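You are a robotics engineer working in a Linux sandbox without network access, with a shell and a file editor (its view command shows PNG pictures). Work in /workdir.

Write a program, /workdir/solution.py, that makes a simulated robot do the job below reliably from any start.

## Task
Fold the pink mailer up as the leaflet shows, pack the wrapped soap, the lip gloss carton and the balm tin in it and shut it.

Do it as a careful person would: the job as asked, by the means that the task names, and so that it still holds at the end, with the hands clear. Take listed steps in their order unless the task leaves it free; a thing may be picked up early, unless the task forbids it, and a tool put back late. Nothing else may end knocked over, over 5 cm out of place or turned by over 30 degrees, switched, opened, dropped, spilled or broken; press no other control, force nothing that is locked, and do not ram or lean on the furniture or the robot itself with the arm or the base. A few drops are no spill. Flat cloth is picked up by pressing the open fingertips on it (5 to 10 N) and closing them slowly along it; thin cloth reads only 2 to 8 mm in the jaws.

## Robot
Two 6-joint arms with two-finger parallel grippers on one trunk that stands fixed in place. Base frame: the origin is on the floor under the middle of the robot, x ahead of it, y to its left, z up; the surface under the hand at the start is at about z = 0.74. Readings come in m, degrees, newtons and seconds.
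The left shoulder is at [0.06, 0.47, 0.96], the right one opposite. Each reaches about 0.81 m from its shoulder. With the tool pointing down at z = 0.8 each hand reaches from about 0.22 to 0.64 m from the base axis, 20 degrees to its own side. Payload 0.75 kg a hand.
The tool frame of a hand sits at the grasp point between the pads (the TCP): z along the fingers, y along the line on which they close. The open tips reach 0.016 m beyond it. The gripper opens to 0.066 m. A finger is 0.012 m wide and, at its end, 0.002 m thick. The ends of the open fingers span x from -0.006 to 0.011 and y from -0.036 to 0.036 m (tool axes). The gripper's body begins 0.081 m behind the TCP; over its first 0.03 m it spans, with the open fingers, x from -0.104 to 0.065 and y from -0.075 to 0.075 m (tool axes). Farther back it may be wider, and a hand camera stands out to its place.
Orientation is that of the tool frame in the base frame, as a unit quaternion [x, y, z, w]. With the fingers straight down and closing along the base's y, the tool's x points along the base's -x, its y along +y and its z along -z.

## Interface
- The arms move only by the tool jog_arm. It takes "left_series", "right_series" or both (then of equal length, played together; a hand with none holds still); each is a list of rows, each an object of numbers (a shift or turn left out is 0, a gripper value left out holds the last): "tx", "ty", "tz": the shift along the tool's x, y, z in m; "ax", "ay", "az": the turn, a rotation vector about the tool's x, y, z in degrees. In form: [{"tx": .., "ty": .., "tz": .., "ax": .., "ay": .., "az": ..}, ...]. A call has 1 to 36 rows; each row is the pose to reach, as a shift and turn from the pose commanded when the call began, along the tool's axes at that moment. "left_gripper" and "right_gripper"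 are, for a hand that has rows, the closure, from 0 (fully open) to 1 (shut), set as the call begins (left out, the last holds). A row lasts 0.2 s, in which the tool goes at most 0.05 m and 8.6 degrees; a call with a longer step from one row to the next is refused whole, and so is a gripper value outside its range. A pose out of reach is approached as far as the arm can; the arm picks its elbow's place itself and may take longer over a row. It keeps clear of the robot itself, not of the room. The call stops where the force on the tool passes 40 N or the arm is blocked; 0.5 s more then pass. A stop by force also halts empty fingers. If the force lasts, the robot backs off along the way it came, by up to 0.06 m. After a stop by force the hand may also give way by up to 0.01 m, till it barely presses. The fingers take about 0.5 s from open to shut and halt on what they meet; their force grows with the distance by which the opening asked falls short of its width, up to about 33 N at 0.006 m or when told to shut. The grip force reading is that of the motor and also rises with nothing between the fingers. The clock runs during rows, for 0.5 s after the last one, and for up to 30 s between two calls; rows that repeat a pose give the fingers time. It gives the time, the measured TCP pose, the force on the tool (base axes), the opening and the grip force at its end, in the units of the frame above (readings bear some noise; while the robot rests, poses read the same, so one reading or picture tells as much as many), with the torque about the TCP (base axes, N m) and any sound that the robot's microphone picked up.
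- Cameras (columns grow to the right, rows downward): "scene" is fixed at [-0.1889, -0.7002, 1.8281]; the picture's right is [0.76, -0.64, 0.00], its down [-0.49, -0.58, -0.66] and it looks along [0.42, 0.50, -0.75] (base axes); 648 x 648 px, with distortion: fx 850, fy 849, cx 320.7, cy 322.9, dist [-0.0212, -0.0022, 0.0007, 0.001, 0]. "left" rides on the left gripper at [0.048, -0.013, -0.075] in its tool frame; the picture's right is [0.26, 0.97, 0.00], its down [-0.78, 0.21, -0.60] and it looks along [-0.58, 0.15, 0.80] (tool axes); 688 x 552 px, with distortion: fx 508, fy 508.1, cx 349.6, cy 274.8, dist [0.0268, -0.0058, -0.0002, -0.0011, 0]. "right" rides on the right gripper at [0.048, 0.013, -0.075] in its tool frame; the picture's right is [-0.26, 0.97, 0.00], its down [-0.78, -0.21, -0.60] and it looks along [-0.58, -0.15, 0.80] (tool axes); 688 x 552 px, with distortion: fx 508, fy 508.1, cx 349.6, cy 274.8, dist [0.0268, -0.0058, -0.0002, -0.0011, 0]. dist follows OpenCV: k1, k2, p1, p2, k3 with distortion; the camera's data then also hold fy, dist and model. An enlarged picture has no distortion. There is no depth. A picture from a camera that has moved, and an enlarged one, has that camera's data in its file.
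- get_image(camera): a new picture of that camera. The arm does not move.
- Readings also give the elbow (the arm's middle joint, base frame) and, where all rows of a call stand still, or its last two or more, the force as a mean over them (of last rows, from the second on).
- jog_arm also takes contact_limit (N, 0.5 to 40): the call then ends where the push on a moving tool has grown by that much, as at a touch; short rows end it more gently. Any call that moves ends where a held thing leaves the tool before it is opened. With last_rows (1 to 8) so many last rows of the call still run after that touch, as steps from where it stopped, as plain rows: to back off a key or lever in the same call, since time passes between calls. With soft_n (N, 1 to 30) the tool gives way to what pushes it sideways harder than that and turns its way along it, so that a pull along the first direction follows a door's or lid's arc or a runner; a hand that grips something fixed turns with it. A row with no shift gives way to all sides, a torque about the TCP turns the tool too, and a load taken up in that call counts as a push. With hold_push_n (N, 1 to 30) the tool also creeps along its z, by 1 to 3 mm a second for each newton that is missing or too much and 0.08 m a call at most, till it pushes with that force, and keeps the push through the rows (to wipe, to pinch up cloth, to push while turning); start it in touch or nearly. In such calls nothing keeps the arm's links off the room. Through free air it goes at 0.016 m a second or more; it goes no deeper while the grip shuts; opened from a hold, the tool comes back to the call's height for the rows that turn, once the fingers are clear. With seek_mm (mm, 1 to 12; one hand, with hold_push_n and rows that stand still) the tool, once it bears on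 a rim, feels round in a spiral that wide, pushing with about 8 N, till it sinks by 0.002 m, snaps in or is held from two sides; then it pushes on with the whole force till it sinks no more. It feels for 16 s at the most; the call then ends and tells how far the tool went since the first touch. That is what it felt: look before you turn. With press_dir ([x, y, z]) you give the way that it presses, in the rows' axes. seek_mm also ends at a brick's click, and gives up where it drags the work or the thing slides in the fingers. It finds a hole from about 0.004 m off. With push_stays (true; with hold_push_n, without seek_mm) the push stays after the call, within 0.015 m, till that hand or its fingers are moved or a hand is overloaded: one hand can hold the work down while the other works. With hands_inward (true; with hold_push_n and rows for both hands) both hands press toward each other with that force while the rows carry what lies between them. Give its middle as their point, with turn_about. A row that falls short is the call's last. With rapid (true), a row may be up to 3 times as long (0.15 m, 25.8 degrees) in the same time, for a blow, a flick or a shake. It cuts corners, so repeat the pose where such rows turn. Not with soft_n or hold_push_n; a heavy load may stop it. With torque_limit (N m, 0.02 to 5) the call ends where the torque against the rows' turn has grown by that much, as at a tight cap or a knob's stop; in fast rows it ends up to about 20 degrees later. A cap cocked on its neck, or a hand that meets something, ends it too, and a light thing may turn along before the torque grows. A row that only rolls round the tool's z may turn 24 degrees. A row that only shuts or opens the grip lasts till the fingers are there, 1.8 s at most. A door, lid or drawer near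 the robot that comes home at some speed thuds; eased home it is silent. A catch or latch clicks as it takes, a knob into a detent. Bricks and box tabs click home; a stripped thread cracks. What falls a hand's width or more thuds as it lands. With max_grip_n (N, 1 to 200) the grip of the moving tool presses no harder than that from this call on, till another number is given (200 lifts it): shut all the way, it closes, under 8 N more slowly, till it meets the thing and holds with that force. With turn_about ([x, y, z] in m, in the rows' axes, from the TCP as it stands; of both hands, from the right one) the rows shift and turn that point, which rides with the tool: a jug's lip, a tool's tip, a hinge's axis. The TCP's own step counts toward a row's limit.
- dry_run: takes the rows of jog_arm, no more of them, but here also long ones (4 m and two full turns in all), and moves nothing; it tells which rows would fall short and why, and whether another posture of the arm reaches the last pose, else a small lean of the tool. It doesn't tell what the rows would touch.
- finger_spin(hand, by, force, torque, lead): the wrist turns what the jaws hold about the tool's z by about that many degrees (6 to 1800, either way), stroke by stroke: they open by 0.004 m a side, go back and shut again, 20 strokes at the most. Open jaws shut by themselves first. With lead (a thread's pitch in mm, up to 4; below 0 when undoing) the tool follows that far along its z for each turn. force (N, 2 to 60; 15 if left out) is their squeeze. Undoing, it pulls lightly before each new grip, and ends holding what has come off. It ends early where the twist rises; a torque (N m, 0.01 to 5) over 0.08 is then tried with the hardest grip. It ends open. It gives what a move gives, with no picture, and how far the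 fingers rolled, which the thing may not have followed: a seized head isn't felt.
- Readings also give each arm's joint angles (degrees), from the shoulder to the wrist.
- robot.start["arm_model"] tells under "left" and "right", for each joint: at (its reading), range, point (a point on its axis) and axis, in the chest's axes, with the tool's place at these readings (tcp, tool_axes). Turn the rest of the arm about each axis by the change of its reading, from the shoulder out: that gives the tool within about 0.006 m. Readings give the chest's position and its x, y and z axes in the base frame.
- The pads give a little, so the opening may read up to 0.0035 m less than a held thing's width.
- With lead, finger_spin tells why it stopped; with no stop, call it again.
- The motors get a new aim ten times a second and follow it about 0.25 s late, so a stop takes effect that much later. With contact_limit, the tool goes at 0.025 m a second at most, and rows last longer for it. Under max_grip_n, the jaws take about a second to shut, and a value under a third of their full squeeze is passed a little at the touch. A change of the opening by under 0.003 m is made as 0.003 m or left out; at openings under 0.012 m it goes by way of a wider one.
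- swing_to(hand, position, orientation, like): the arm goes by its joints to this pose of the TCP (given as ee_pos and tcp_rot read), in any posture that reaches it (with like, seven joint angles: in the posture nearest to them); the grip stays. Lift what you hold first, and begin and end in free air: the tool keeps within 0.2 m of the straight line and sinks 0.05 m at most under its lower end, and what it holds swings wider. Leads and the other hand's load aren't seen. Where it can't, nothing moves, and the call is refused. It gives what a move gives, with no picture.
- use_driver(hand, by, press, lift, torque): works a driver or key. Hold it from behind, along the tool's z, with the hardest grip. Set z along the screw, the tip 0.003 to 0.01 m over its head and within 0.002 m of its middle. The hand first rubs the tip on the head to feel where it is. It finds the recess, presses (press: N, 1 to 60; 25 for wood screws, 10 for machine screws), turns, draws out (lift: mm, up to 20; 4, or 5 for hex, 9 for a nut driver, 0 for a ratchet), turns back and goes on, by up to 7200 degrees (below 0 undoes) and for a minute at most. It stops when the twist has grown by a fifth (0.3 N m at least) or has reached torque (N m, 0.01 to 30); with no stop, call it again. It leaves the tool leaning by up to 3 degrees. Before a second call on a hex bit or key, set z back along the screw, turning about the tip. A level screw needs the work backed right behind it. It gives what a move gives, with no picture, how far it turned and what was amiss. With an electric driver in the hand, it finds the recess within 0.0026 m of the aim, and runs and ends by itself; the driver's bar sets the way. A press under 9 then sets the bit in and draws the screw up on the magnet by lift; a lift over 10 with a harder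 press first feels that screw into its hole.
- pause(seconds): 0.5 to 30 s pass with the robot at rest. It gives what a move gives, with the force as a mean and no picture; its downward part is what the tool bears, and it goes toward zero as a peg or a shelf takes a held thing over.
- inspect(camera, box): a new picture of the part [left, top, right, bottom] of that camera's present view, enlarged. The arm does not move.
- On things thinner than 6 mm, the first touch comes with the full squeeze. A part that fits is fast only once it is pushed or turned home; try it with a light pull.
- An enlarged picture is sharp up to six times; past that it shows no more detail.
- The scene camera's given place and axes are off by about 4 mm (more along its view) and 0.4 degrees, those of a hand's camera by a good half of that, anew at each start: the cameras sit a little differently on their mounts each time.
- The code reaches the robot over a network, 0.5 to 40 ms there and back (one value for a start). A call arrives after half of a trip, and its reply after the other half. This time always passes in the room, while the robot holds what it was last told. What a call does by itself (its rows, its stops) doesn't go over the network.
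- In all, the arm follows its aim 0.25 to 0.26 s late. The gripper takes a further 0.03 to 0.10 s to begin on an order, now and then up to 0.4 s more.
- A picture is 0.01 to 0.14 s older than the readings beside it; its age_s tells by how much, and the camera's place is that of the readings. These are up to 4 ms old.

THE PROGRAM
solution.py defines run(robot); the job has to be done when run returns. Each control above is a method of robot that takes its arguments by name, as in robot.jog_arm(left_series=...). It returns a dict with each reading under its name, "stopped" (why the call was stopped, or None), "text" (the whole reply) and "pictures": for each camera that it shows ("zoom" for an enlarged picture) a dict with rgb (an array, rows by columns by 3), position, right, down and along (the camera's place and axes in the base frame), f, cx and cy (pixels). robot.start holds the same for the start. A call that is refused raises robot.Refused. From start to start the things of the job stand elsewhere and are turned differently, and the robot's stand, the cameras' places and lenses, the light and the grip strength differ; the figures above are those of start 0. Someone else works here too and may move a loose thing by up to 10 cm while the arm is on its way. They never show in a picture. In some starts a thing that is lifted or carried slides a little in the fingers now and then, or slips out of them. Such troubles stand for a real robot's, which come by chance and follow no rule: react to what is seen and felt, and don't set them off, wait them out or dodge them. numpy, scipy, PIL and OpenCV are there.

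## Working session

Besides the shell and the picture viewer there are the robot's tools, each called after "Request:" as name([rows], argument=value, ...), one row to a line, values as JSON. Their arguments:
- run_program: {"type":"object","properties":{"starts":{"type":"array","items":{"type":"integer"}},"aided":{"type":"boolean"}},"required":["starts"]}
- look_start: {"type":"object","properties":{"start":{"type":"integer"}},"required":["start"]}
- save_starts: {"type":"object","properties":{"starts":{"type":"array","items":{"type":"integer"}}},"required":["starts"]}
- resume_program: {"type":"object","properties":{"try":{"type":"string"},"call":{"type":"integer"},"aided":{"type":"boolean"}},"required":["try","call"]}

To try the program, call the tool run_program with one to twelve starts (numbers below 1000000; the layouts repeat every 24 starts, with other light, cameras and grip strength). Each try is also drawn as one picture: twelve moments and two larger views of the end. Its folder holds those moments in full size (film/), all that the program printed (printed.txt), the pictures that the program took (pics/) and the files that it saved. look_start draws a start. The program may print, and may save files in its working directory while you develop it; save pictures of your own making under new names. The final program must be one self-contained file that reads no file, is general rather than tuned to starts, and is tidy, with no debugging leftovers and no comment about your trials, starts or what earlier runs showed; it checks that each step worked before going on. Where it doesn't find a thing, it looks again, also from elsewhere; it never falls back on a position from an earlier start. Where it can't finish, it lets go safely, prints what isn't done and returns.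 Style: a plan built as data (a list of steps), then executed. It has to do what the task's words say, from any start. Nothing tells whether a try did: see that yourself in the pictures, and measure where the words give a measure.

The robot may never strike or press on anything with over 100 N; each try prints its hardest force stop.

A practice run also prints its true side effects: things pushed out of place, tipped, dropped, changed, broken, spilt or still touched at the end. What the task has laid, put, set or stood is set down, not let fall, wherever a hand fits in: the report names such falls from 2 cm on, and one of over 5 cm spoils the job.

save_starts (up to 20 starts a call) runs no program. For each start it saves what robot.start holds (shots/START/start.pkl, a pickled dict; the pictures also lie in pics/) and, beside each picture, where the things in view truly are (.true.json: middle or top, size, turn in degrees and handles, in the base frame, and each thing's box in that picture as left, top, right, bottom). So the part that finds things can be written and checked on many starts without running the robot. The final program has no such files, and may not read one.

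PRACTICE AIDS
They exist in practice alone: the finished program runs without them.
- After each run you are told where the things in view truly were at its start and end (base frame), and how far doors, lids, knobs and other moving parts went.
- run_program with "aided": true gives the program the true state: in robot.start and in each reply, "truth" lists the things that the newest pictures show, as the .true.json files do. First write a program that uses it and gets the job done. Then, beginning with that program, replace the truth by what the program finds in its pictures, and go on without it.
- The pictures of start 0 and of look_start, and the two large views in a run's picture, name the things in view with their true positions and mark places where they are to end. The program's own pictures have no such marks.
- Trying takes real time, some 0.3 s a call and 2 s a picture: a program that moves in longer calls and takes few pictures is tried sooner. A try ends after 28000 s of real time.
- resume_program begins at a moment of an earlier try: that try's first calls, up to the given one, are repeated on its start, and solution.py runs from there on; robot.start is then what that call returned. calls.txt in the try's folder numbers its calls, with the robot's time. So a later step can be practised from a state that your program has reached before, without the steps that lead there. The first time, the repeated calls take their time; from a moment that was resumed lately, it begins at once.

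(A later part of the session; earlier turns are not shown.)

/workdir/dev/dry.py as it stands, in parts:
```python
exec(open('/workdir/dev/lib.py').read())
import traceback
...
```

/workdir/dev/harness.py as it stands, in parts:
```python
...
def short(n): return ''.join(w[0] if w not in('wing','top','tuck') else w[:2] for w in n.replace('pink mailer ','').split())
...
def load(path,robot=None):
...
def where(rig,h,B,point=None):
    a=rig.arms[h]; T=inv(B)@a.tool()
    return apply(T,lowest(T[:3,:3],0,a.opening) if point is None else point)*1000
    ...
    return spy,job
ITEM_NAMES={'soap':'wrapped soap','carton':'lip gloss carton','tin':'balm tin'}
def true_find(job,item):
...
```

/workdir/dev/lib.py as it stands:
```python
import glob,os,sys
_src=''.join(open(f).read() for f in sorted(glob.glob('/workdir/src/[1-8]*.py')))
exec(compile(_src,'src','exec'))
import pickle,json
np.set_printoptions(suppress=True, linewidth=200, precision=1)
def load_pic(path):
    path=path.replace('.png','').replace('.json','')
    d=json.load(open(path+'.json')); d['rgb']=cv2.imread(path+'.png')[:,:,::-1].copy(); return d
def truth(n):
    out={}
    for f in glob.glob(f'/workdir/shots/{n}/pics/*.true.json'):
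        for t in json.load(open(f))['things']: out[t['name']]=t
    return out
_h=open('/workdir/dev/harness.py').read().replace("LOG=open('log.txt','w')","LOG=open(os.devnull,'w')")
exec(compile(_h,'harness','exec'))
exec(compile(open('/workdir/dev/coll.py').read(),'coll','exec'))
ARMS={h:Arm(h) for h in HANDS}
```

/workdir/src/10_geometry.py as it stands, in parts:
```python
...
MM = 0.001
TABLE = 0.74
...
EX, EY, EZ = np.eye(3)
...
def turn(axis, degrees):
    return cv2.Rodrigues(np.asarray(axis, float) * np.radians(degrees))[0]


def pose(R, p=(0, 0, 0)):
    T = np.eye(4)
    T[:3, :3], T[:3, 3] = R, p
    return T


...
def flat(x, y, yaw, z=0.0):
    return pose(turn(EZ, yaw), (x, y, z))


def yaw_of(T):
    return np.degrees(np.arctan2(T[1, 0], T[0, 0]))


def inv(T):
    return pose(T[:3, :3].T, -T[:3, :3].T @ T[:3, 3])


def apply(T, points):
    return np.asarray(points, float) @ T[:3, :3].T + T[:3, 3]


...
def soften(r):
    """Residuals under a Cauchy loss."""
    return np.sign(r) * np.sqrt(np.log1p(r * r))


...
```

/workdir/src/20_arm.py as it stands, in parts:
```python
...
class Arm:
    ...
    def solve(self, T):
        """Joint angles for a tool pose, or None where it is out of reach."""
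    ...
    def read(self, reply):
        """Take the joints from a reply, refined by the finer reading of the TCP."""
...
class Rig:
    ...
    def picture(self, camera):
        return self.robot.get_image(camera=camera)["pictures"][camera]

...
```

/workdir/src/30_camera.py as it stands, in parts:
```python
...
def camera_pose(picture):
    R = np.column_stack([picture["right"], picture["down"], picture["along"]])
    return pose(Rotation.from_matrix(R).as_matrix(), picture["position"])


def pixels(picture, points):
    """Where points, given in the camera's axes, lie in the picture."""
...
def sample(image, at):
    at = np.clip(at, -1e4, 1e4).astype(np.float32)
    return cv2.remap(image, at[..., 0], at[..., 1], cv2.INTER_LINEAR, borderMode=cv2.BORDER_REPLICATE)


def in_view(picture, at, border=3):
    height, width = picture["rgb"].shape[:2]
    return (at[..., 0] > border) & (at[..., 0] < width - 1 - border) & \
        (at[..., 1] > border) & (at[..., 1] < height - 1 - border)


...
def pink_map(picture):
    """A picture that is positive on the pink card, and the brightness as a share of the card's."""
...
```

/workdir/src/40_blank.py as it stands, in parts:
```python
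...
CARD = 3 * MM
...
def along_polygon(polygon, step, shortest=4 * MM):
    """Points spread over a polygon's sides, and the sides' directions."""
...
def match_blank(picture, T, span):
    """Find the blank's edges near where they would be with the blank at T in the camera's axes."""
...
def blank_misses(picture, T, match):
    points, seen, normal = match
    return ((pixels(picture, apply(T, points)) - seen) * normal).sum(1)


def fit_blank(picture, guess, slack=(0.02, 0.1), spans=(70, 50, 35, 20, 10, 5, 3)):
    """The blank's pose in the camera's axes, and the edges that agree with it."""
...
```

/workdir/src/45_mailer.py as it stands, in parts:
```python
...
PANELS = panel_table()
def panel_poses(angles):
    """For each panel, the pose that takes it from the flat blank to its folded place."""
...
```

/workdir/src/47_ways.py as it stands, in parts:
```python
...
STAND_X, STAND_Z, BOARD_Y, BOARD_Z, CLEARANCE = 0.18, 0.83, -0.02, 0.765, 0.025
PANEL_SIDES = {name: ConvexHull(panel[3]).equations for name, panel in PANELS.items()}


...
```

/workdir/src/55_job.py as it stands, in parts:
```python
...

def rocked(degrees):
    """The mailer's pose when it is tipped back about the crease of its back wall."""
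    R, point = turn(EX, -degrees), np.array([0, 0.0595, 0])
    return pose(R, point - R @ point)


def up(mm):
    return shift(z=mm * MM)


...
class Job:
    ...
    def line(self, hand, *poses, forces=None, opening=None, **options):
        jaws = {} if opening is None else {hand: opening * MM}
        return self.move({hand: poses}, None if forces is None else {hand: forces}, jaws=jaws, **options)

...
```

View /tmp/m.png

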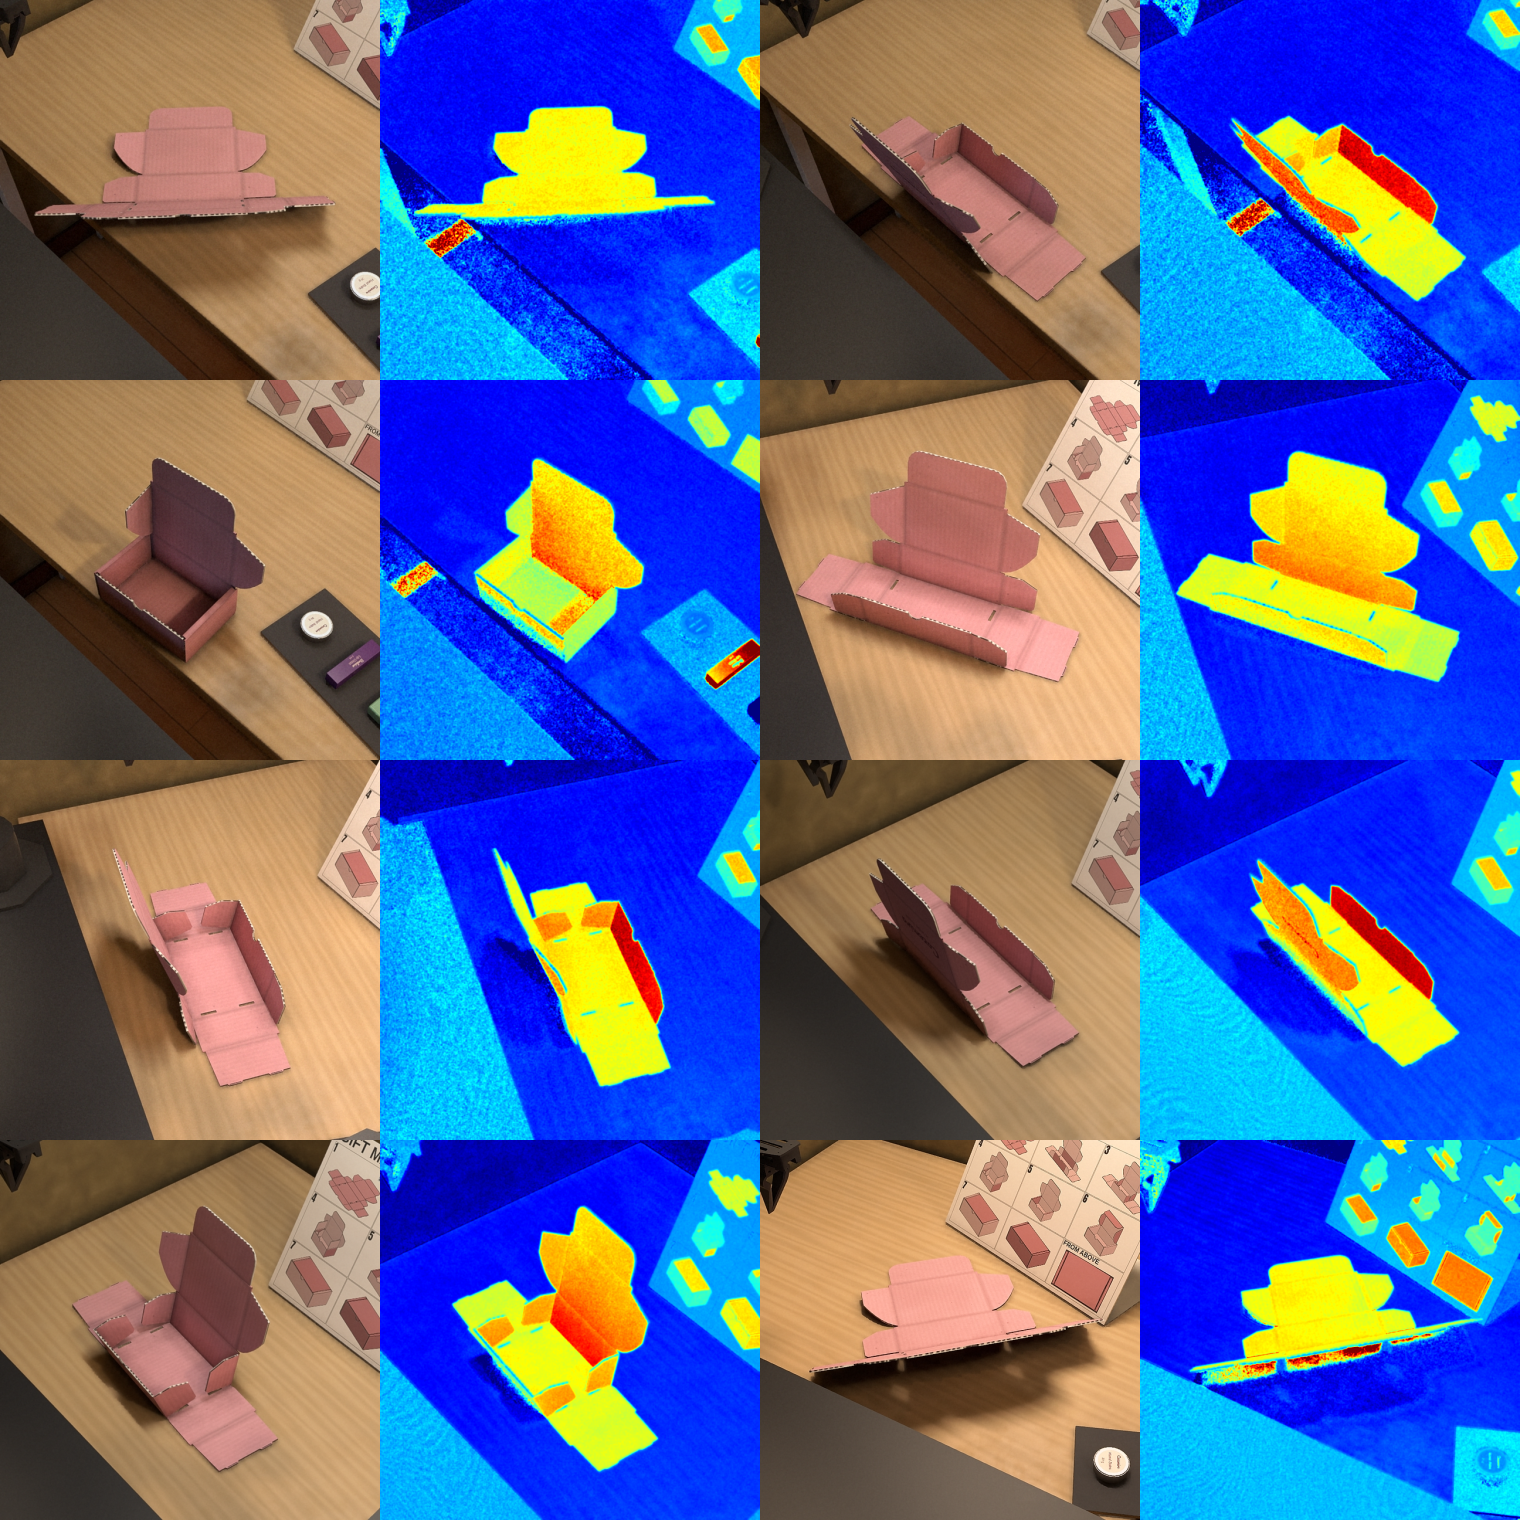

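```bash
cd /workdir; cat > src/46_sight.py <<'E'
# ---------------------------------------------------------------- seeing the folded mailer

NAMES = list(PANELS)
PANEL_SIDES = {name: ConvexHull(panel[3]).equations for name, panel in PANELS.items()}


def rocked(degrees):
    """The mailer's pose when it is tipped back about the crease of its back wall."""
    R, point = turn(EX, -degrees), np.array([0, 0.0595, 0])
    return pose(R, point - R @ point)


def placed_panels(state):
    """The panels' poses in the base frame. A state holds x, y, yaw, rock and each crease's angle."""
    floor = flat(state["x"], state["y"], state["yaw"], TABLE) @ rocked(state["rock"])
    return np.array([floor @ T for T in panel_poses(state).values()])


def panel_edges():
    """Points on the panels' outlines: their panels, places and directions."""
    parts = [along_polygon(panel[3], 5 * MM, 3 * MM) for panel in PANELS.values()]
    owner = np.concatenate([np.full(len(points), k) for k, (points, _) in enumerate(parts)])
    return owner, *(np.insert(np.vstack(rows), 2, 0, 1) for rows in zip(*parts))


EDGE_OWNER, EDGE_POINTS, EDGE_ALONG = panel_edges()


def carry(poses, points):
    """Points, each taken along by its own pose."""
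    return np.einsum("nij,nj->ni", poses[:, :3, :3], points) + poses[:, :3, 3]


def first_hit(poses, rays):
    """For rays from the origin: the first panel that they meet (-1 if none), and at what multiple of their length."""
    nearest, which = np.full(len(rays), np.inf), np.full(len(rays), -1)
    for k, (T, sides) in enumerate(zip(poses, PANEL_SIDES.values())):
        eye, ways = inv(T)[:3, 3], rays @ T[:3, :3]
        far = (CARD * (eye[2] > 0) - eye[2]) / (ways[:, 2] + 1e-12)
        hit = (((eye + far[:, None] * ways)[:, :2] @ sides[:, :2].T + sides[:, 2]).max(1) < 0) & (far < nearest) & (far > 0)
        nearest[hit], which[hit] = far[hit], k
    return which, nearest


class Sight:
    """A picture, with its camera's true pose, to which the mailer's model is fitted."""

    def __init__(self, picture, camera, balls=()):
        self.picture, self.seeing = picture, inv(camera)
        pink_map(picture)
        self.logs = np.log(cv2.GaussianBlur(picture["rgb"].astype(np.float32), (0, 0), 1.1) + 20)
        self.free = np.ones(picture["light"].shape, np.float32)
        for *centre, radius in balls:
            point = apply(self.seeing, centre)
            size = int((radius + 0.012) * picture["f"] / point[2])
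            cv2.circle(self.free, np.clip(pixels(picture, point), -5000, 5000).astype(int).tolist(), size, 0, -1)
        self.trust = self.free * np.clip((picture["light"] - 0.13) / 0.12, 0, 1)
        self.card = (np.clip((picture["hue"] - 0.6) / 0.25, -1, 1) * self.trust).astype(np.float32)

    def shape(self, poses):
        """The part of the picture that the panels cover."""
        mask = np.zeros(self.card.shape, np.uint8)
        for T, (*_, outline) in zip(poses, PANELS.values()):
            corners = pixels(self.picture, apply(T, np.insert(outline, 2, CARD * (T[:3, 2] @ T[:3, 3] < 0), 1)))
            cv2.fillPoly(mask, [np.round(np.clip(corners, -3000, 3000) * 8).astype(np.int32)], 1, shift=3)
        return mask

    def edges(self, poses):
        """The edges that show: panels, points on them, picture places, outward normals, and which are the rim."""
        toward = np.einsum("ki,ki->k", poses[:, :3, 2], poses[:, :3, 3]) / np.linalg.norm(poses[:, :3, 3], axis=1)
        own = poses[EDGE_OWNER]
        local = EDGE_POINTS + np.outer(toward[EDGE_OWNER] < 0, CARD * EZ)
        points = carry(own, local)
        at = pixels(self.picture, points)
        normal = (pixels(self.picture, carry(own, local + 1e-4 * EDGE_ALONG)) - at)[:, ::-1] * (1, -1)
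        normal *= np.sign(toward[EDGE_OWNER, None]) / -(np.linalg.norm(normal, axis=1, keepdims=True) + 1e-12)
        beside = points + np.insert(normal, 2, 0, 1) * 3 * MM
        which, far = first_hit(poses, np.vstack([points, beside]))
        behind, beyond = which[len(at):], far[len(at):]
        same = (abs(np.einsum("ni,ni->n", own[:, :3, 2], poses[behind, :3, 2])) > 0.93) & (abs(beyond - 1) < 0.008)
        shown = (far[:len(at)] > 0.9975) & (beyond > 0.99) & ~same & (abs(toward[EDGE_OWNER]) > 0.06)
        shown &= in_view(self.picture, at, 8) & (sample(self.free, at[None])[0] > 0.9)
        return EDGE_OWNER[shown], local[shown], at[shown], normal[shown], behind[shown] < 0

    def contrast(self, at, normal, steps):
        """How fast the colour changes across edges, at steps along their normals."""
        places, along = at[:, None] + steps[:, None] * normal[:, None], normal[:, None, ::-1] * (1, -1)
        change = sum(sample(self.logs, places + k * along + normal[:, None]) - sample(self.logs, places + k * along - normal[:, None])
                     for k in (-3, 0, 3))
        return np.linalg.norm(change, axis=2) / 3

    def merit(self, state):
        """How well a state explains the card's area and its inner edges, in square pixels."""
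        poses = self.seeing @ placed_panels(state)
        _, _, at, normal, rim = self.edges(poses)
        merit = float((self.card * self.shape(poses)).sum())
        if (~rim).any():
            strength = self.contrast(at[~rim], normal[~rim], np.array([-2.0, 0, 2])).max(1)
            merit += 30 * (np.minimum(strength / 0.16, 1) - 0.55).sum()
        return merit

    def match(self, state, span):
        """Where the model's edges are seen, within a span of pixels, and the share of its rim that is."""
        owner, local, at, normal, rim = self.edges(self.seeing @ placed_panels(state))
        if not len(at):
            return owner, local, at, normal, rim
        steps = np.arange(-span, span + 0.01, 0.5)
        places = at[:, None] + steps[:, None] * normal[:, None]
        pink = sample(self.picture["hue"], places) - 0.6
        leaves = (pink > 0) & (np.roll(pink, -1, 1) <= 0) & (steps < span) & (sample(self.trust, places) > 0.5)
        strength = self.contrast(at, normal, steps)
        peaks = (strength == ndimage.maximum_filter1d(strength, 5)) & (strength > 0.07) & (abs(steps) < span)
        worth = np.where(rim[:, None], leaves, peaks * np.minimum(strength, 0.3)) * np.exp(-(steps / span) ** 2)
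        found = worth.max(1) > 0
        seen = at + (steps[worth.argmax(1)] + 0.25 * rim)[:, None] * normal
        return owner[found], local[found], seen[found], normal[found], rim[found]

    def refine(self, state, slack, spans):
        """Fit the quantities named in slack, each held to its present value as loosely as given."""
        names, scale = list(slack), np.array(list(slack.values()), float)
        start, x = np.array([state[name] for name in names]), np.zeros(len(slack))

        def moved(x):
            return {**state, **dict(zip(names, start + x * scale))}

        def misses(x):
            points = carry((self.seeing @ placed_panels(moved(x)))[owner], local)
            return ((pixels(self.picture, points) - seen) * normal).sum(1) / max(span / 4, 1)
        for span in spans:
            owner, local, seen, normal, rim = self.match(moved(x), span)
            for _ in range(2):
                miss = misses(x)
                J = np.array([misses(x + 0.01 * step) - miss for step in np.eye(len(x))]) / 0.01
                weight = np.where(rim, 0.3, 0.12) / (1 + miss ** 2)
                x = x - np.linalg.solve(J * weight @ J.T + np.eye(len(x)), J * weight @ miss + x)
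        return moved(x)

    def locate(self, state, reach, turns):
        """The place and yaw, near those of a state, at which the model covers the card best."""
        step, best = 4, (-np.inf, state)
        middle = np.array([state["x"], state["y"], TABLE + 0.03])
        J = (pixels(self.picture, apply(self.seeing, middle + np.eye(3)[:2] * MM)) - pixels(self.picture, apply(self.seeing, middle))) / MM
        pad = int(reach * abs(J).max() / step) + 1
        card = cv2.copyMakeBorder(cv2.resize(self.card, None, fx=1 / step, fy=1 / step, interpolation=cv2.INTER_AREA),
                                  pad, pad, pad, pad, cv2.BORDER_CONSTANT)
        for yaw in state["yaw"] + np.array(turns):
            mask = self.shape(self.seeing @ placed_panels({**state, "yaw": yaw})).astype(np.float32)
            fit = cv2.matchTemplate(card, cv2.resize(mask, None, fx=1 / step, fy=1 / step, interpolation=cv2.INTER_AREA), cv2.TM_CCORR)
            x, y = middle[:2] + (np.array(cv2.minMaxLoc(fit)[3]) - pad) * step @ np.linalg.inv(J)
            best = max(best, (fit.max(), {**state, "x": x, "y": y, "yaw": yaw}), key=lambda option: option[0])
        return best[1]

    def fit(self, state, slack, doubtful=()):
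        """The state that the picture shows. Doubtful angles are searched over their whole range."""
        def polished(state):
            for name in doubtful:
                state = max(({**state, name: angle} for angle in (state[name], *range(-20, 125, 5))), key=self.merit)
            return self.refine(state, slack, (12, 8, 5, 3, 3))
        options = [state, self.locate(state, 0.13, range(-32, 33, 4))]
        return polished(max((polished(self.refine(option, slack, (16, 10))) for option in options), key=self.merit))

    def agreement(self, state):
        """The share of the model's rim that is seen where the model has it, and that rim's length in points."""
        count = self.edges(self.seeing @ placed_panels(state))[4].sum()
        return self.match(state, 3)[4].sum() / max(count, 1), count


E
python3 - <<'E'
p='/workdir/src/47_ways.py'; s=open(p).read()
s=s.replace("PANEL_SIDES = {name: ConvexHull(panel[3]).equations for name, panel in PANELS.items()}\n","")
open(p,'w').write(s)
p='/workdir/src/55_job.py'; s=open(p).read()
a=s.index('def rocked'); b=s.index('def up(mm)')
open(p,'w').write(s[:a]+s[b:])
E
cat > dev/vtest.py <<'E'
exec(open('/workdir/dev/lib.py').read())
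import time
def correction(d):
    p=d['pic']; cam=camera_pose(p); B=d['box']
    N=inv(d['C'])@B; x=np.r_[N[:2,3],yaw_of(N)]
    for span in (16,10,6,3):
        m=match_blank(p,inv(cam)@flat(*x,TABLE),span)
        x=least_squares(lambda x:soften(blank_misses(p,inv(cam)@flat(*x,TABLE),m)),x,x_scale=(0.01,0.01,3)).x
    seen,m=fit_blank(p,inv(cam)@flat(*x,TABLE),slack=(0.003,0.005),spans=(4,3))
    return flat(*B[:2,3],yaw_of(B),TABLE)@inv(seen)@inv(cam)
def overlay(S,state,col=(0,255,0),im=None):
    im=S.picture['rgb'][:,:,::-1].copy() if im is None else im
    o,l,at,n,rim=S.edges(S.seeing@placed_panels(state))
    for a,b,r in zip(at,n,rim): cv2.line(im,tuple((a*8).astype(int)),tuple(((a+b*2)*8).astype(int)),col if r else (255,255,0),1,cv2.LINE_AA,3)
    return im
def state_of(d): return dict(d['angles'],x=d['box'][0,3],y=d['box'][1,3],yaw=yaw_of(d['box']),rock=d['rock'])
E
cat > /tmp/v.py <<'E'
exec(open('/workdir/dev/vtest.py').read())
rng=np.random.default_rng(0); tiles=[]
for run in sys.argv[1:]:
  K=correction(pickle.load(open(f'runs/{run}/look_0.pkl','rb')))
  for k in range(1,21):
    if not os.path.exists(f'runs/{run}/look_{k}.pkl'): continue
    d=pickle.load(open(f'runs/{run}/look_{k}.pkl','rb')); p=d['pic']; t0=time.time()
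    S=Sight(p,K@camera_pose(p)); true=state_of(d)
    slack=dict(x=.03,y=.03,yaw=10,**{n:8 for n in PANELS if n!='floor' and 'inner' not in n and 'top' not in n and 'outer' not in n})
    if k==3: slack['rock']=8
    doubt={2:['left lid wing'],4:['front wall'],5:['back wall'],7:['right front ear','right back ear'],9:['left front ear','left back ear'],13:['left lid wing'],14:['right lid wing'],19:['tuck flap'],20:['lid']}.get(k,[])
    g=dict(true); g['x']+=rng.normal()*.02; g['y']+=rng.normal()*.02; g['yaw']+=rng.normal()*5
    for n in slack:
        if n in PANELS or n=='rock': g[n]+=rng.normal()*3
    for n in doubt: g[n]=rng.uniform(0,90)
    f=S.fit(g,slack,doubt)
    print(run,k,f"{(f['x']-true['x'])*1000:.1f} {(f['y']-true['y'])*1000:.1f} {f['yaw']-true['yaw']:.1f} ag{S.agreement(f)[0]:.2f} t{time.time()-t0:.1f}",' '.join(f"{short(n)}={true[n]:.0f}{f[n]-true[n]:+.0f}" for n in slack if (n in PANELS or n=='rock') and (abs(f[n]-true[n])>3 or n in doubt)))
    cv2.imwrite(f'/tmp/o_{run}_{k}.png',overlay(S,f))
E
python3 /tmp/v.py 073_start3 073_start22
```

```text
073_start3 1 -2.7 4.1 1.3 ag0.00 t0.9 tuf=-0+4 llwi=0-4 rlwi=0-7
073_start3 2 9.7 9.1 -0.0 ag0.00 t1.8 tuf=0+3 lbe=0+4 llwi=18-23
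073_start3 3 1.6 -11.1 2.5 ag0.12 t0.9 lfe=0+3 rfe=0+6 rlwi=0+4
073_start3 4 1.9 2.7 1.5 ag0.00 t1.0 fw=75-22 l=-0+4 tuf=0+6 lfe=-1+5 lbe=1+4 rfe=0-6
073_start3 5 3.8 -3.9 0.5 ag1.00 t0.9 fw=75-6 bw=84+1 tuf=0-4 lfe=-1+4 rbe=0+5 rlwi=1+4
073_start3 6 1.5 -3.1 0.2 ag0.33 t0.5 fw=74+3 lbe=-9+4 rfe=-1+6
073_start3 7 -3.4 -12.3 -1.0 ag0.33 t1.3 l=1+7 tuf=0-9 lfe=-1+5 rfe=87-22 rbe=86-46 rlwi=1+4
073_start3 8 1.8 0.6 -0.0 ag1.00 t0.5 l=1-3 tuf=0-3 lbe=-9-4 rbe=86-7
073_start3 9 -10.3 -3.8 -6.2 ag0.00 t1.5 l=1-3 tuf=0+4 lfe=92-72 lbe=85-5 llwi=19+3
073_start3 10 -6.3 3.4 0.5 ag0.60 t0.6 l=1-3 lbe=85+4 rfe=87+3 rbe=86+5 rlwi=1+3
073_start3 11 5.0 2.5 1.5 ag0.86 t0.6 bw=88+3 l=0-7 lbe=85-6 rfe=87-5 rbe=86+3
073_start3 12 3.8 3.0 1.1 ag0.54 t0.5 lfe=90-4 lbe=90-8 rfe=87-5 rbe=86-6
073_start3 13 7.1 3.1 1.0 ag0.86 t0.9 tuf=0+3 llwi=88+2 rbe=86-5 rlwi=1-4
073_start3 14 3.0 3.4 0.3 ag0.44 t1.1 llwi=84+4 rbe=86-5 rlwi=88-71
073_start3 15 2.9 -1.4 0.8 ag1.00 t0.5 fw=90+5 rfe=87-5
073_start3 16 2.5 -1.9 -0.3 ag0.86 t0.6 fw=90-5 bw=89+4 tuf=49+7 lfe=90-6
073_start3 17 2.3 -2.2 -0.3 ag0.20 t0.5 fw=90-5 bw=90-3 lfe=90+4 rbe=86-3
073_start3 18 2.3 -2.2 -0.7 ag0.80 t0.6 fw=90-6 l=13-5 lfe=90-6 lbe=90-3 llwi=86+4 rbe=86+4
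073_start3 19 2.3 -1.3 0.6 ag0.50 t0.9 fw=90+5 l=13-4 tuf=65-30 lbe=90+3 rfe=87+4
073_start3 20 2.3 -2.2 0.2 ag0.25 t1.0 l=55+3 rfe=87-4
073_start22 1 0.3 6.7 0.1 ag1.00 t0.5 tuf=-0-4 lfe=-0+4 rlwi=0-9
073_start22 2 -1.8 2.1 -1.0 ag0.00 t0.9 l=0-4 tuf=0-4 llwi=18-3
073_start22 3 21.0 19.0 2.9 ag1.00 t0.5 bw=43-11 r=40+4
073_start22 4 0.8 2.2 -0.0 ag0.00 t0.8 fw=82+18 llwi=19-3
073_start22 5 4.0 -4.6 0.9 ag1.00 t0.8 bw=83+2 rfe=0-3 rbe=-7+4 rlwi=1-5
073_start22 6 1.6 -13.6 -0.2 ag0.50 t0.5 bw=82-5 lfe=-1+7 llwi=19-13 rfe=-1+6
073_start22 7 -9.2 7.3 6.1 ag0.50 t1.3 fw=75-5 l=1+6 tuf=-1-4 lfe=-1+6 lbe=-7-7 llwi=19-6 rfe=85-40 rbe=86-82
073_start22 8 -1.1 1.3 -0.1 ag0.55 t0.5 lfe=-1+10 rfe=85+3 rbe=86-3 rlwi=1-4
```

```bash
cd /workdir; sed -i 's|np.sign(toward\[EDGE_OWNER, None\]) / -(np|np.sign(toward[EDGE_OWNER, None]) / (np|' src/46_sight.py; python3 /tmp/v.py 073_start3 073_start22
```

```text
073_start3 1 -0.2 -0.1 -0.0 ag0.96 t0.5 
073_start3 2 -0.3 -0.4 0.3 ag0.96 t0.8 llwi=18-1
073_start3 3 6.3 -4.7 0.1 ag0.93 t0.5 
073_start3 4 0.7 0.7 0.4 ag0.94 t0.9 fw=75+7 tuf=0-4 lbe=1+4
073_start3 5 1.1 0.8 0.5 ag0.95 t0.8 fw=75+7 bw=84-0 rbe=0-10
073_start3 6 0.8 -0.5 0.3 ag0.82 t0.5 
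073_start3 7 0.8 -0.1 0.6 ag0.76 t1.3 bw=74-5 l=1+9 tuf=0-8 lbe=-9-6 rfe=87+0 rbe=86-49
073_start3 8 0.5 0.2 0.1 ag0.90 t0.5 
073_start3 9 0.1 -0.2 -0.0 ag0.98 t1.2 fw=73-5 lfe=92-86 lbe=85+0
073_start3 10 0.8 0.2 0.5 ag0.90 t0.5 fw=73-4 rbe=86+5
073_start3 11 1.6 0.5 0.6 ag0.94 t0.5 fw=90+4 rbe=86+6
073_start3 12 2.5 0.9 -0.1 ag0.88 t0.5 
073_start3 13 2.6 1.2 0.2 ag0.94 t0.9 llwi=88-0
073_start3 14 4.1 1.1 0.3 ag0.88 t0.9 rfe=87-3 rlwi=88-69
073_start3 15 2.4 0.4 0.7 ag0.92 t0.5 rfe=87-5
073_start3 16 2.5 0.0 0.5 ag0.95 t0.5 
073_start3 17 2.3 0.5 0.6 ag0.97 t0.5 lfe=90+4 lbe=90+3 rbe=86-3
073_start3 18 2.2 0.1 0.2 ag0.85 t0.5 tuf=65-34 lfe=90-5 lbe=90-3 llwi=86+4
073_start3 19 1.3 -0.8 0.2 ag0.98 t0.9 fw=90+3 tuf=65+0 lbe=90+3
073_start3 20 1.6 0.2 0.6 ag0.97 t0.9 fw=91+3 l=55-1 rfe=87-4
073_start22 1 0.1 0.0 0.0 ag0.84 t0.5 lfe=-0+4
073_start22 2 -0.0 0.1 -0.1 ag0.84 t0.9 llwi=18-1
073_start22 3 2.2 -2.3 -0.2 ag0.93 t0.5 
073_start22 4 0.7 0.5 0.0 ag0.96 t0.9 fw=82+0 llwi=19-3
073_start22 5 -0.0 0.3 -0.1 ag1.00 t0.9 bw=83-1
073_start22 6 0.1 -0.2 0.2 ag0.96 t0.5 llwi=19+8 rbe=-7+3
073_start22 7 0.4 -0.1 -0.0 ag0.95 t1.4 rfe=85-0 rbe=86-1
073_start22 8 -0.0 -0.0 0.0 ag0.96 t0.5 rbe=86+5
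```

```bash
cd /workdir; python3 - <<'E'
import cv2,numpy as np
t=[cv2.resize(cv2.imread(f'/tmp/o_073_start3_{k}.png')[170:530,130:520],(500,460)) for k in (7,9,10,12,14,18)]
cv2.imwrite('/tmp/m.png',np.vstack([np.hstack(t[:3]),np.hstack(t[3:])]))
E
```

```text
(no output)
```

View /tmp/m.png

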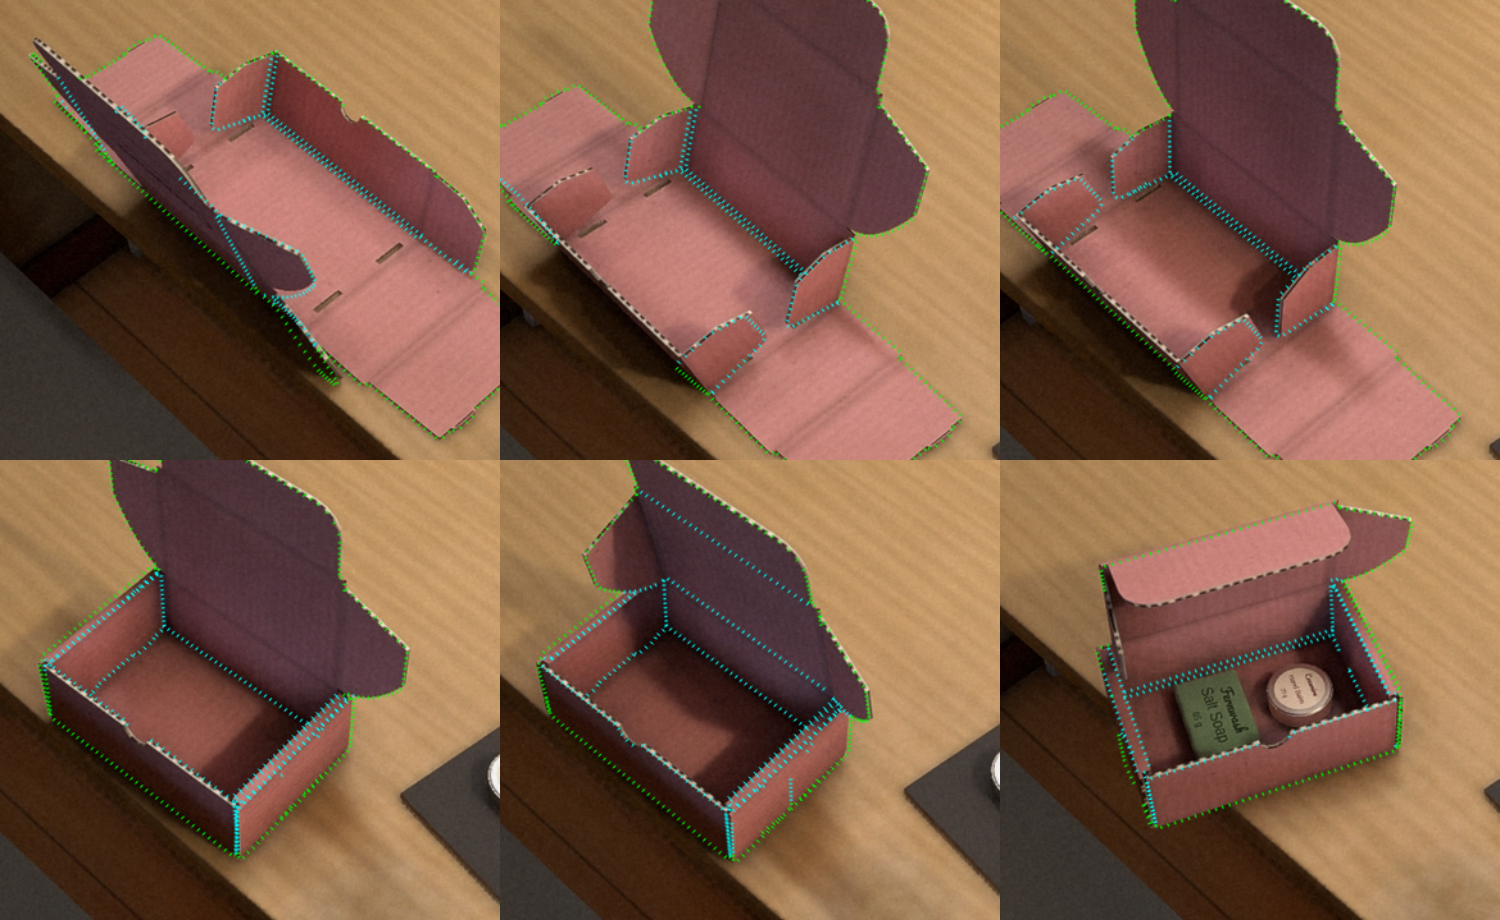

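```bash
cd /workdir; python3 - <<'E'
p='/workdir/src/46_sight.py'; s=open(p).read()
s=s.replace("""        same = (abs(np.einsum("ni,ni->n", own[:, :3, 2], poses[behind, :3, 2])) > 0.93) & (abs(beyond - 1) < 0.008)
""","""        step = np.einsum("ni,ni->n", own[:, :3, 2], beside * np.minimum(beyond, 9)[:, None] - points)
        same = (abs(np.einsum("ni,ni->n", own[:, :3, 2], poses[behind, :3, 2])) > 0.93) & (abs(step) < 2.5 * MM)
""")
s=s.replace("merit += 30 * (np.minimum(strength / 0.16, 1) - 0.55).sum()","merit += 30 * (np.minimum(strength / 0.14, 1) - 0.45).sum()")
s=s.replace("""                state = max(({**state, name: angle} for angle in (state[name], *range(-20, 125, 5))), key=self.merit)
""","""                other = max(({**state, name: angle} for angle in range(-20, 125, 5)), key=self.merit)
                state = other if self.merit(other) > self.merit(state) + 12 * abs(other[name] - state[name]) ** 0.8 else state
""")
open(p,'w').write(s)
E
cat > /tmp/t.py <<'E'
exec(open('/workdir/dev/lib.py').read())
tiles=[]
for n in range(24):
  for cam in ('right','scene'):
    p=load_pic(f'shots/{n}/pics/000_{cam}'); t=truth(n); c=t.get('project board') or t.get('lip gloss carton') or t.get('balm tin')
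    if not c: continue
    step=0.0024; c=c['centre']
    x,y=np.meshgrid(c[0]+np.arange(0.15,-0.15,-step),c[1]+np.arange(0.15,-0.15,-step),indexing='ij')
    at=pixels(p,apply(inv(camera_pose(p)),np.stack([x,y,np.full_like(x,0.763)],-1)))
    im=sample(p['rgb'],at)*in_view(p,at)[...,None]; im=np.ascontiguousarray(im.astype(np.uint8))
    cv2.putText(im,f"{n}{cam[0]}",(2,12),0,0.45,(0,255,255),1); tiles.append(im)
while len(tiles)%12: tiles.append(tiles[0]*0)
cv2.imwrite('/tmp/m.png',np.vstack([np.hstack(tiles[i:i+12]) for i in range(0,len(tiles),12)])[:,:,::-1])
print({k:v for k,v in truth(0).items() if k in ITEM_NAMES.values()})
names={}
for n in range(24):
    for k,v in truth(n).items():
        if 'mailer' not in k and k not in ITEM_NAMES.values() and 'board' not in k: names.setdefault(k,[]).append(tuple(np.round(v['centre'][:2],2)))
for k,v in names.items(): print(k,len(v),np.array(v).min(0)*100,np.array(v).max(0)*100)
E
python3 /tmp/t.py | cut -c1-900
```

```text
{'wrapped soap': {'name': 'wrapped soap', 'centre': [0.373, -0.42, 0.755], 'size': [0.075, 0.048, 0.018], 'yaw': -180.0, 'tilt': 0, 'foot_top_z': [0.746, 0.764]}, 'lip gloss carton': {'name': 'lip gloss carton', 'centre': [0.372, -0.335, 0.755], 'size': [0.095, 0.022, 0.018], 'yaw': -180.0, 'tilt': 0, 'foot_top_z': [0.746, 0.764]}}
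```

View /tmp/m.png

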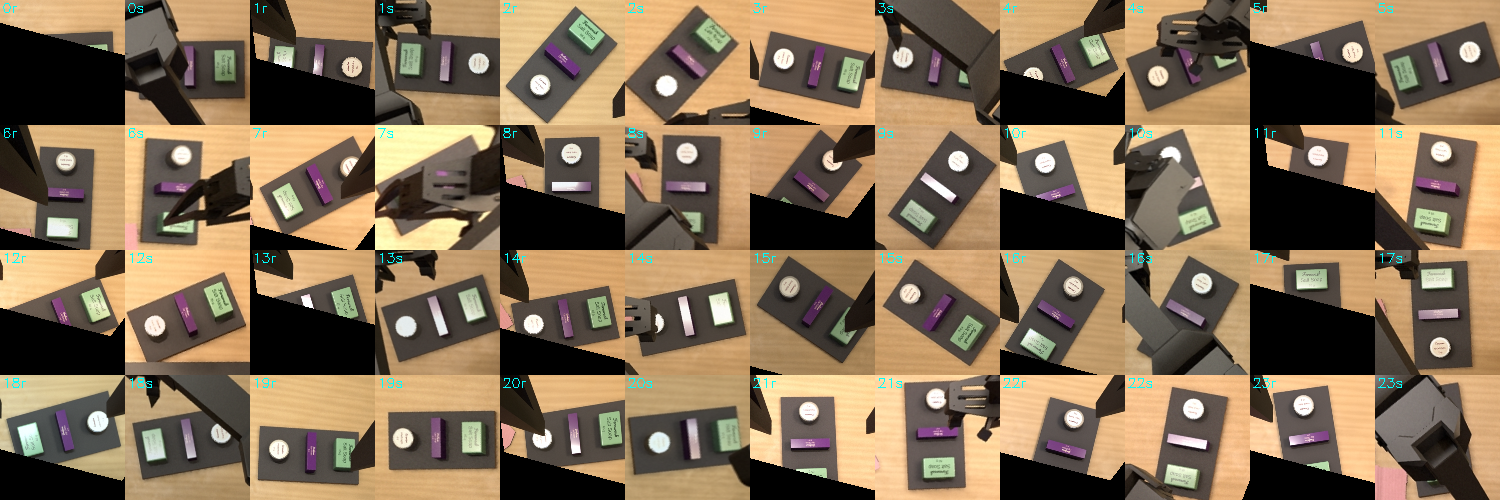

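```bash
cd /workdir; cat > /tmp/t.py <<'E'
exec(open('/workdir/dev/lib.py').read())
im=np.full((560,1500,3),255,np.uint8); cols={'soap':(0,170,0),'carton':(200,0,160),'tin':(255,120,0),'board':(0,0,0),'wood':(0,140,255),'card':(150,150,255)}
for n in range(24):
    p=load_pic(f'shots/{n}/pics/000_scene'); t=truth(n); S=inv(camera_pose(p))
    L=np.log(cv2.GaussianBlur(p['rgb'].astype(np.float32),(0,0),0.8)+8)
    def at(P): return sample(L,pixels(p,apply(S,P))[None])[0]
    g=np.array([(a,b,0) for a in np.linspace(-1,1,7) for b in np.linspace(-1,1,5)])
    W=at(g*(0.12,0.3,0)+(0.48,-0.15,TABLE)); W=W[(W[:,0]-W[:,2]>0.3)&(W[:,2]<W[:,1]-0.15)&(W[:,0]>4.5)]; w=np.median(W,0)
    D={'wood':W}
    for k,nm in list(ITEM_NAMES.items())+[('board','project board'),('card','pink mailer')]:
        if nm not in t: continue
        o=t[nm]; s=np.array(o['size'])*(0.3 if k!='board' else 0.47); c=np.array(o['centre'])+(0,0,0.009 if k in ITEM_NAMES else 0.003)
        G=g if k!='board' else g[(abs(g[:,0])>.9)|(abs(g[:,1])>.9)]
        D[k]=at(apply(flat(*c[:2],o['yaw'],c[2]),G*s))
    print(n,np.exp(w).round()-8,end=' ')
    for k,V in D.items():
        for v in V:
            rg,bg,li=v[0]-v[1],v[2]-v[1],v.max()-w.max()
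            cv2.circle(im,(int(200+rg*280),int(330-bg*280)),2,cols[k],-1)
            cv2.circle(im,(int(800+(rg-w[0]+w[1])*280),int(430-(bg-w[2]+w[1])*280)),2,cols[k],-1)
            cv2.circle(im,(int(1400+li*180),int(430-(bg-w[2]+w[1])*280)),2,cols[k],-1)
for x0,y0 in((200,330),(800,430),(1400,430)):
    for d in (-2,-1,0,1,2): cv2.line(im,(x0+d*56,0),(x0+d*56,560),(200,200,200) if d else (90,90,90)) if x0<1400 else cv2.line(im,(x0+(d-2)*90,0),(x0+(d-2)*90,560),(200,200,200))
    for d in range(-3,6): cv2.line(im,(x0-200,y0-d*56),(x0+200,y0-d*56),(200,200,200) if d else (90,90,90))
cv2.imwrite('/tmp/m.png',im)
E
python3 /tmp/t.py | cut -c1-900
```

```text
0 [210. 166. 117.] 1 [186. 150. 106.] 2 [236. 185. 127.] 3 [209. 165. 115.] 4 [227. 180. 124.] 5 [196. 155. 111.] 6 [244. 192. 140.] 7 [253. 245. 175.] 8 [219. 172. 122.] 9 [200. 159. 116.] 10 [246. 209. 151.] 11 [253. 203. 138.] 12 [254. 209. 145.] 13 [188. 149. 102.] 14 [207. 163. 110.] 15 [211. 164. 110.] 16 [194. 160. 113.] 17 [205. 162. 111.] 18 [190. 158. 114.] 19 [211. 173. 120.] 20 [183. 154. 110.] 21 [254. 215. 163.] 22 [245. 191. 137.] 23 [222. 174. 123.] 
```

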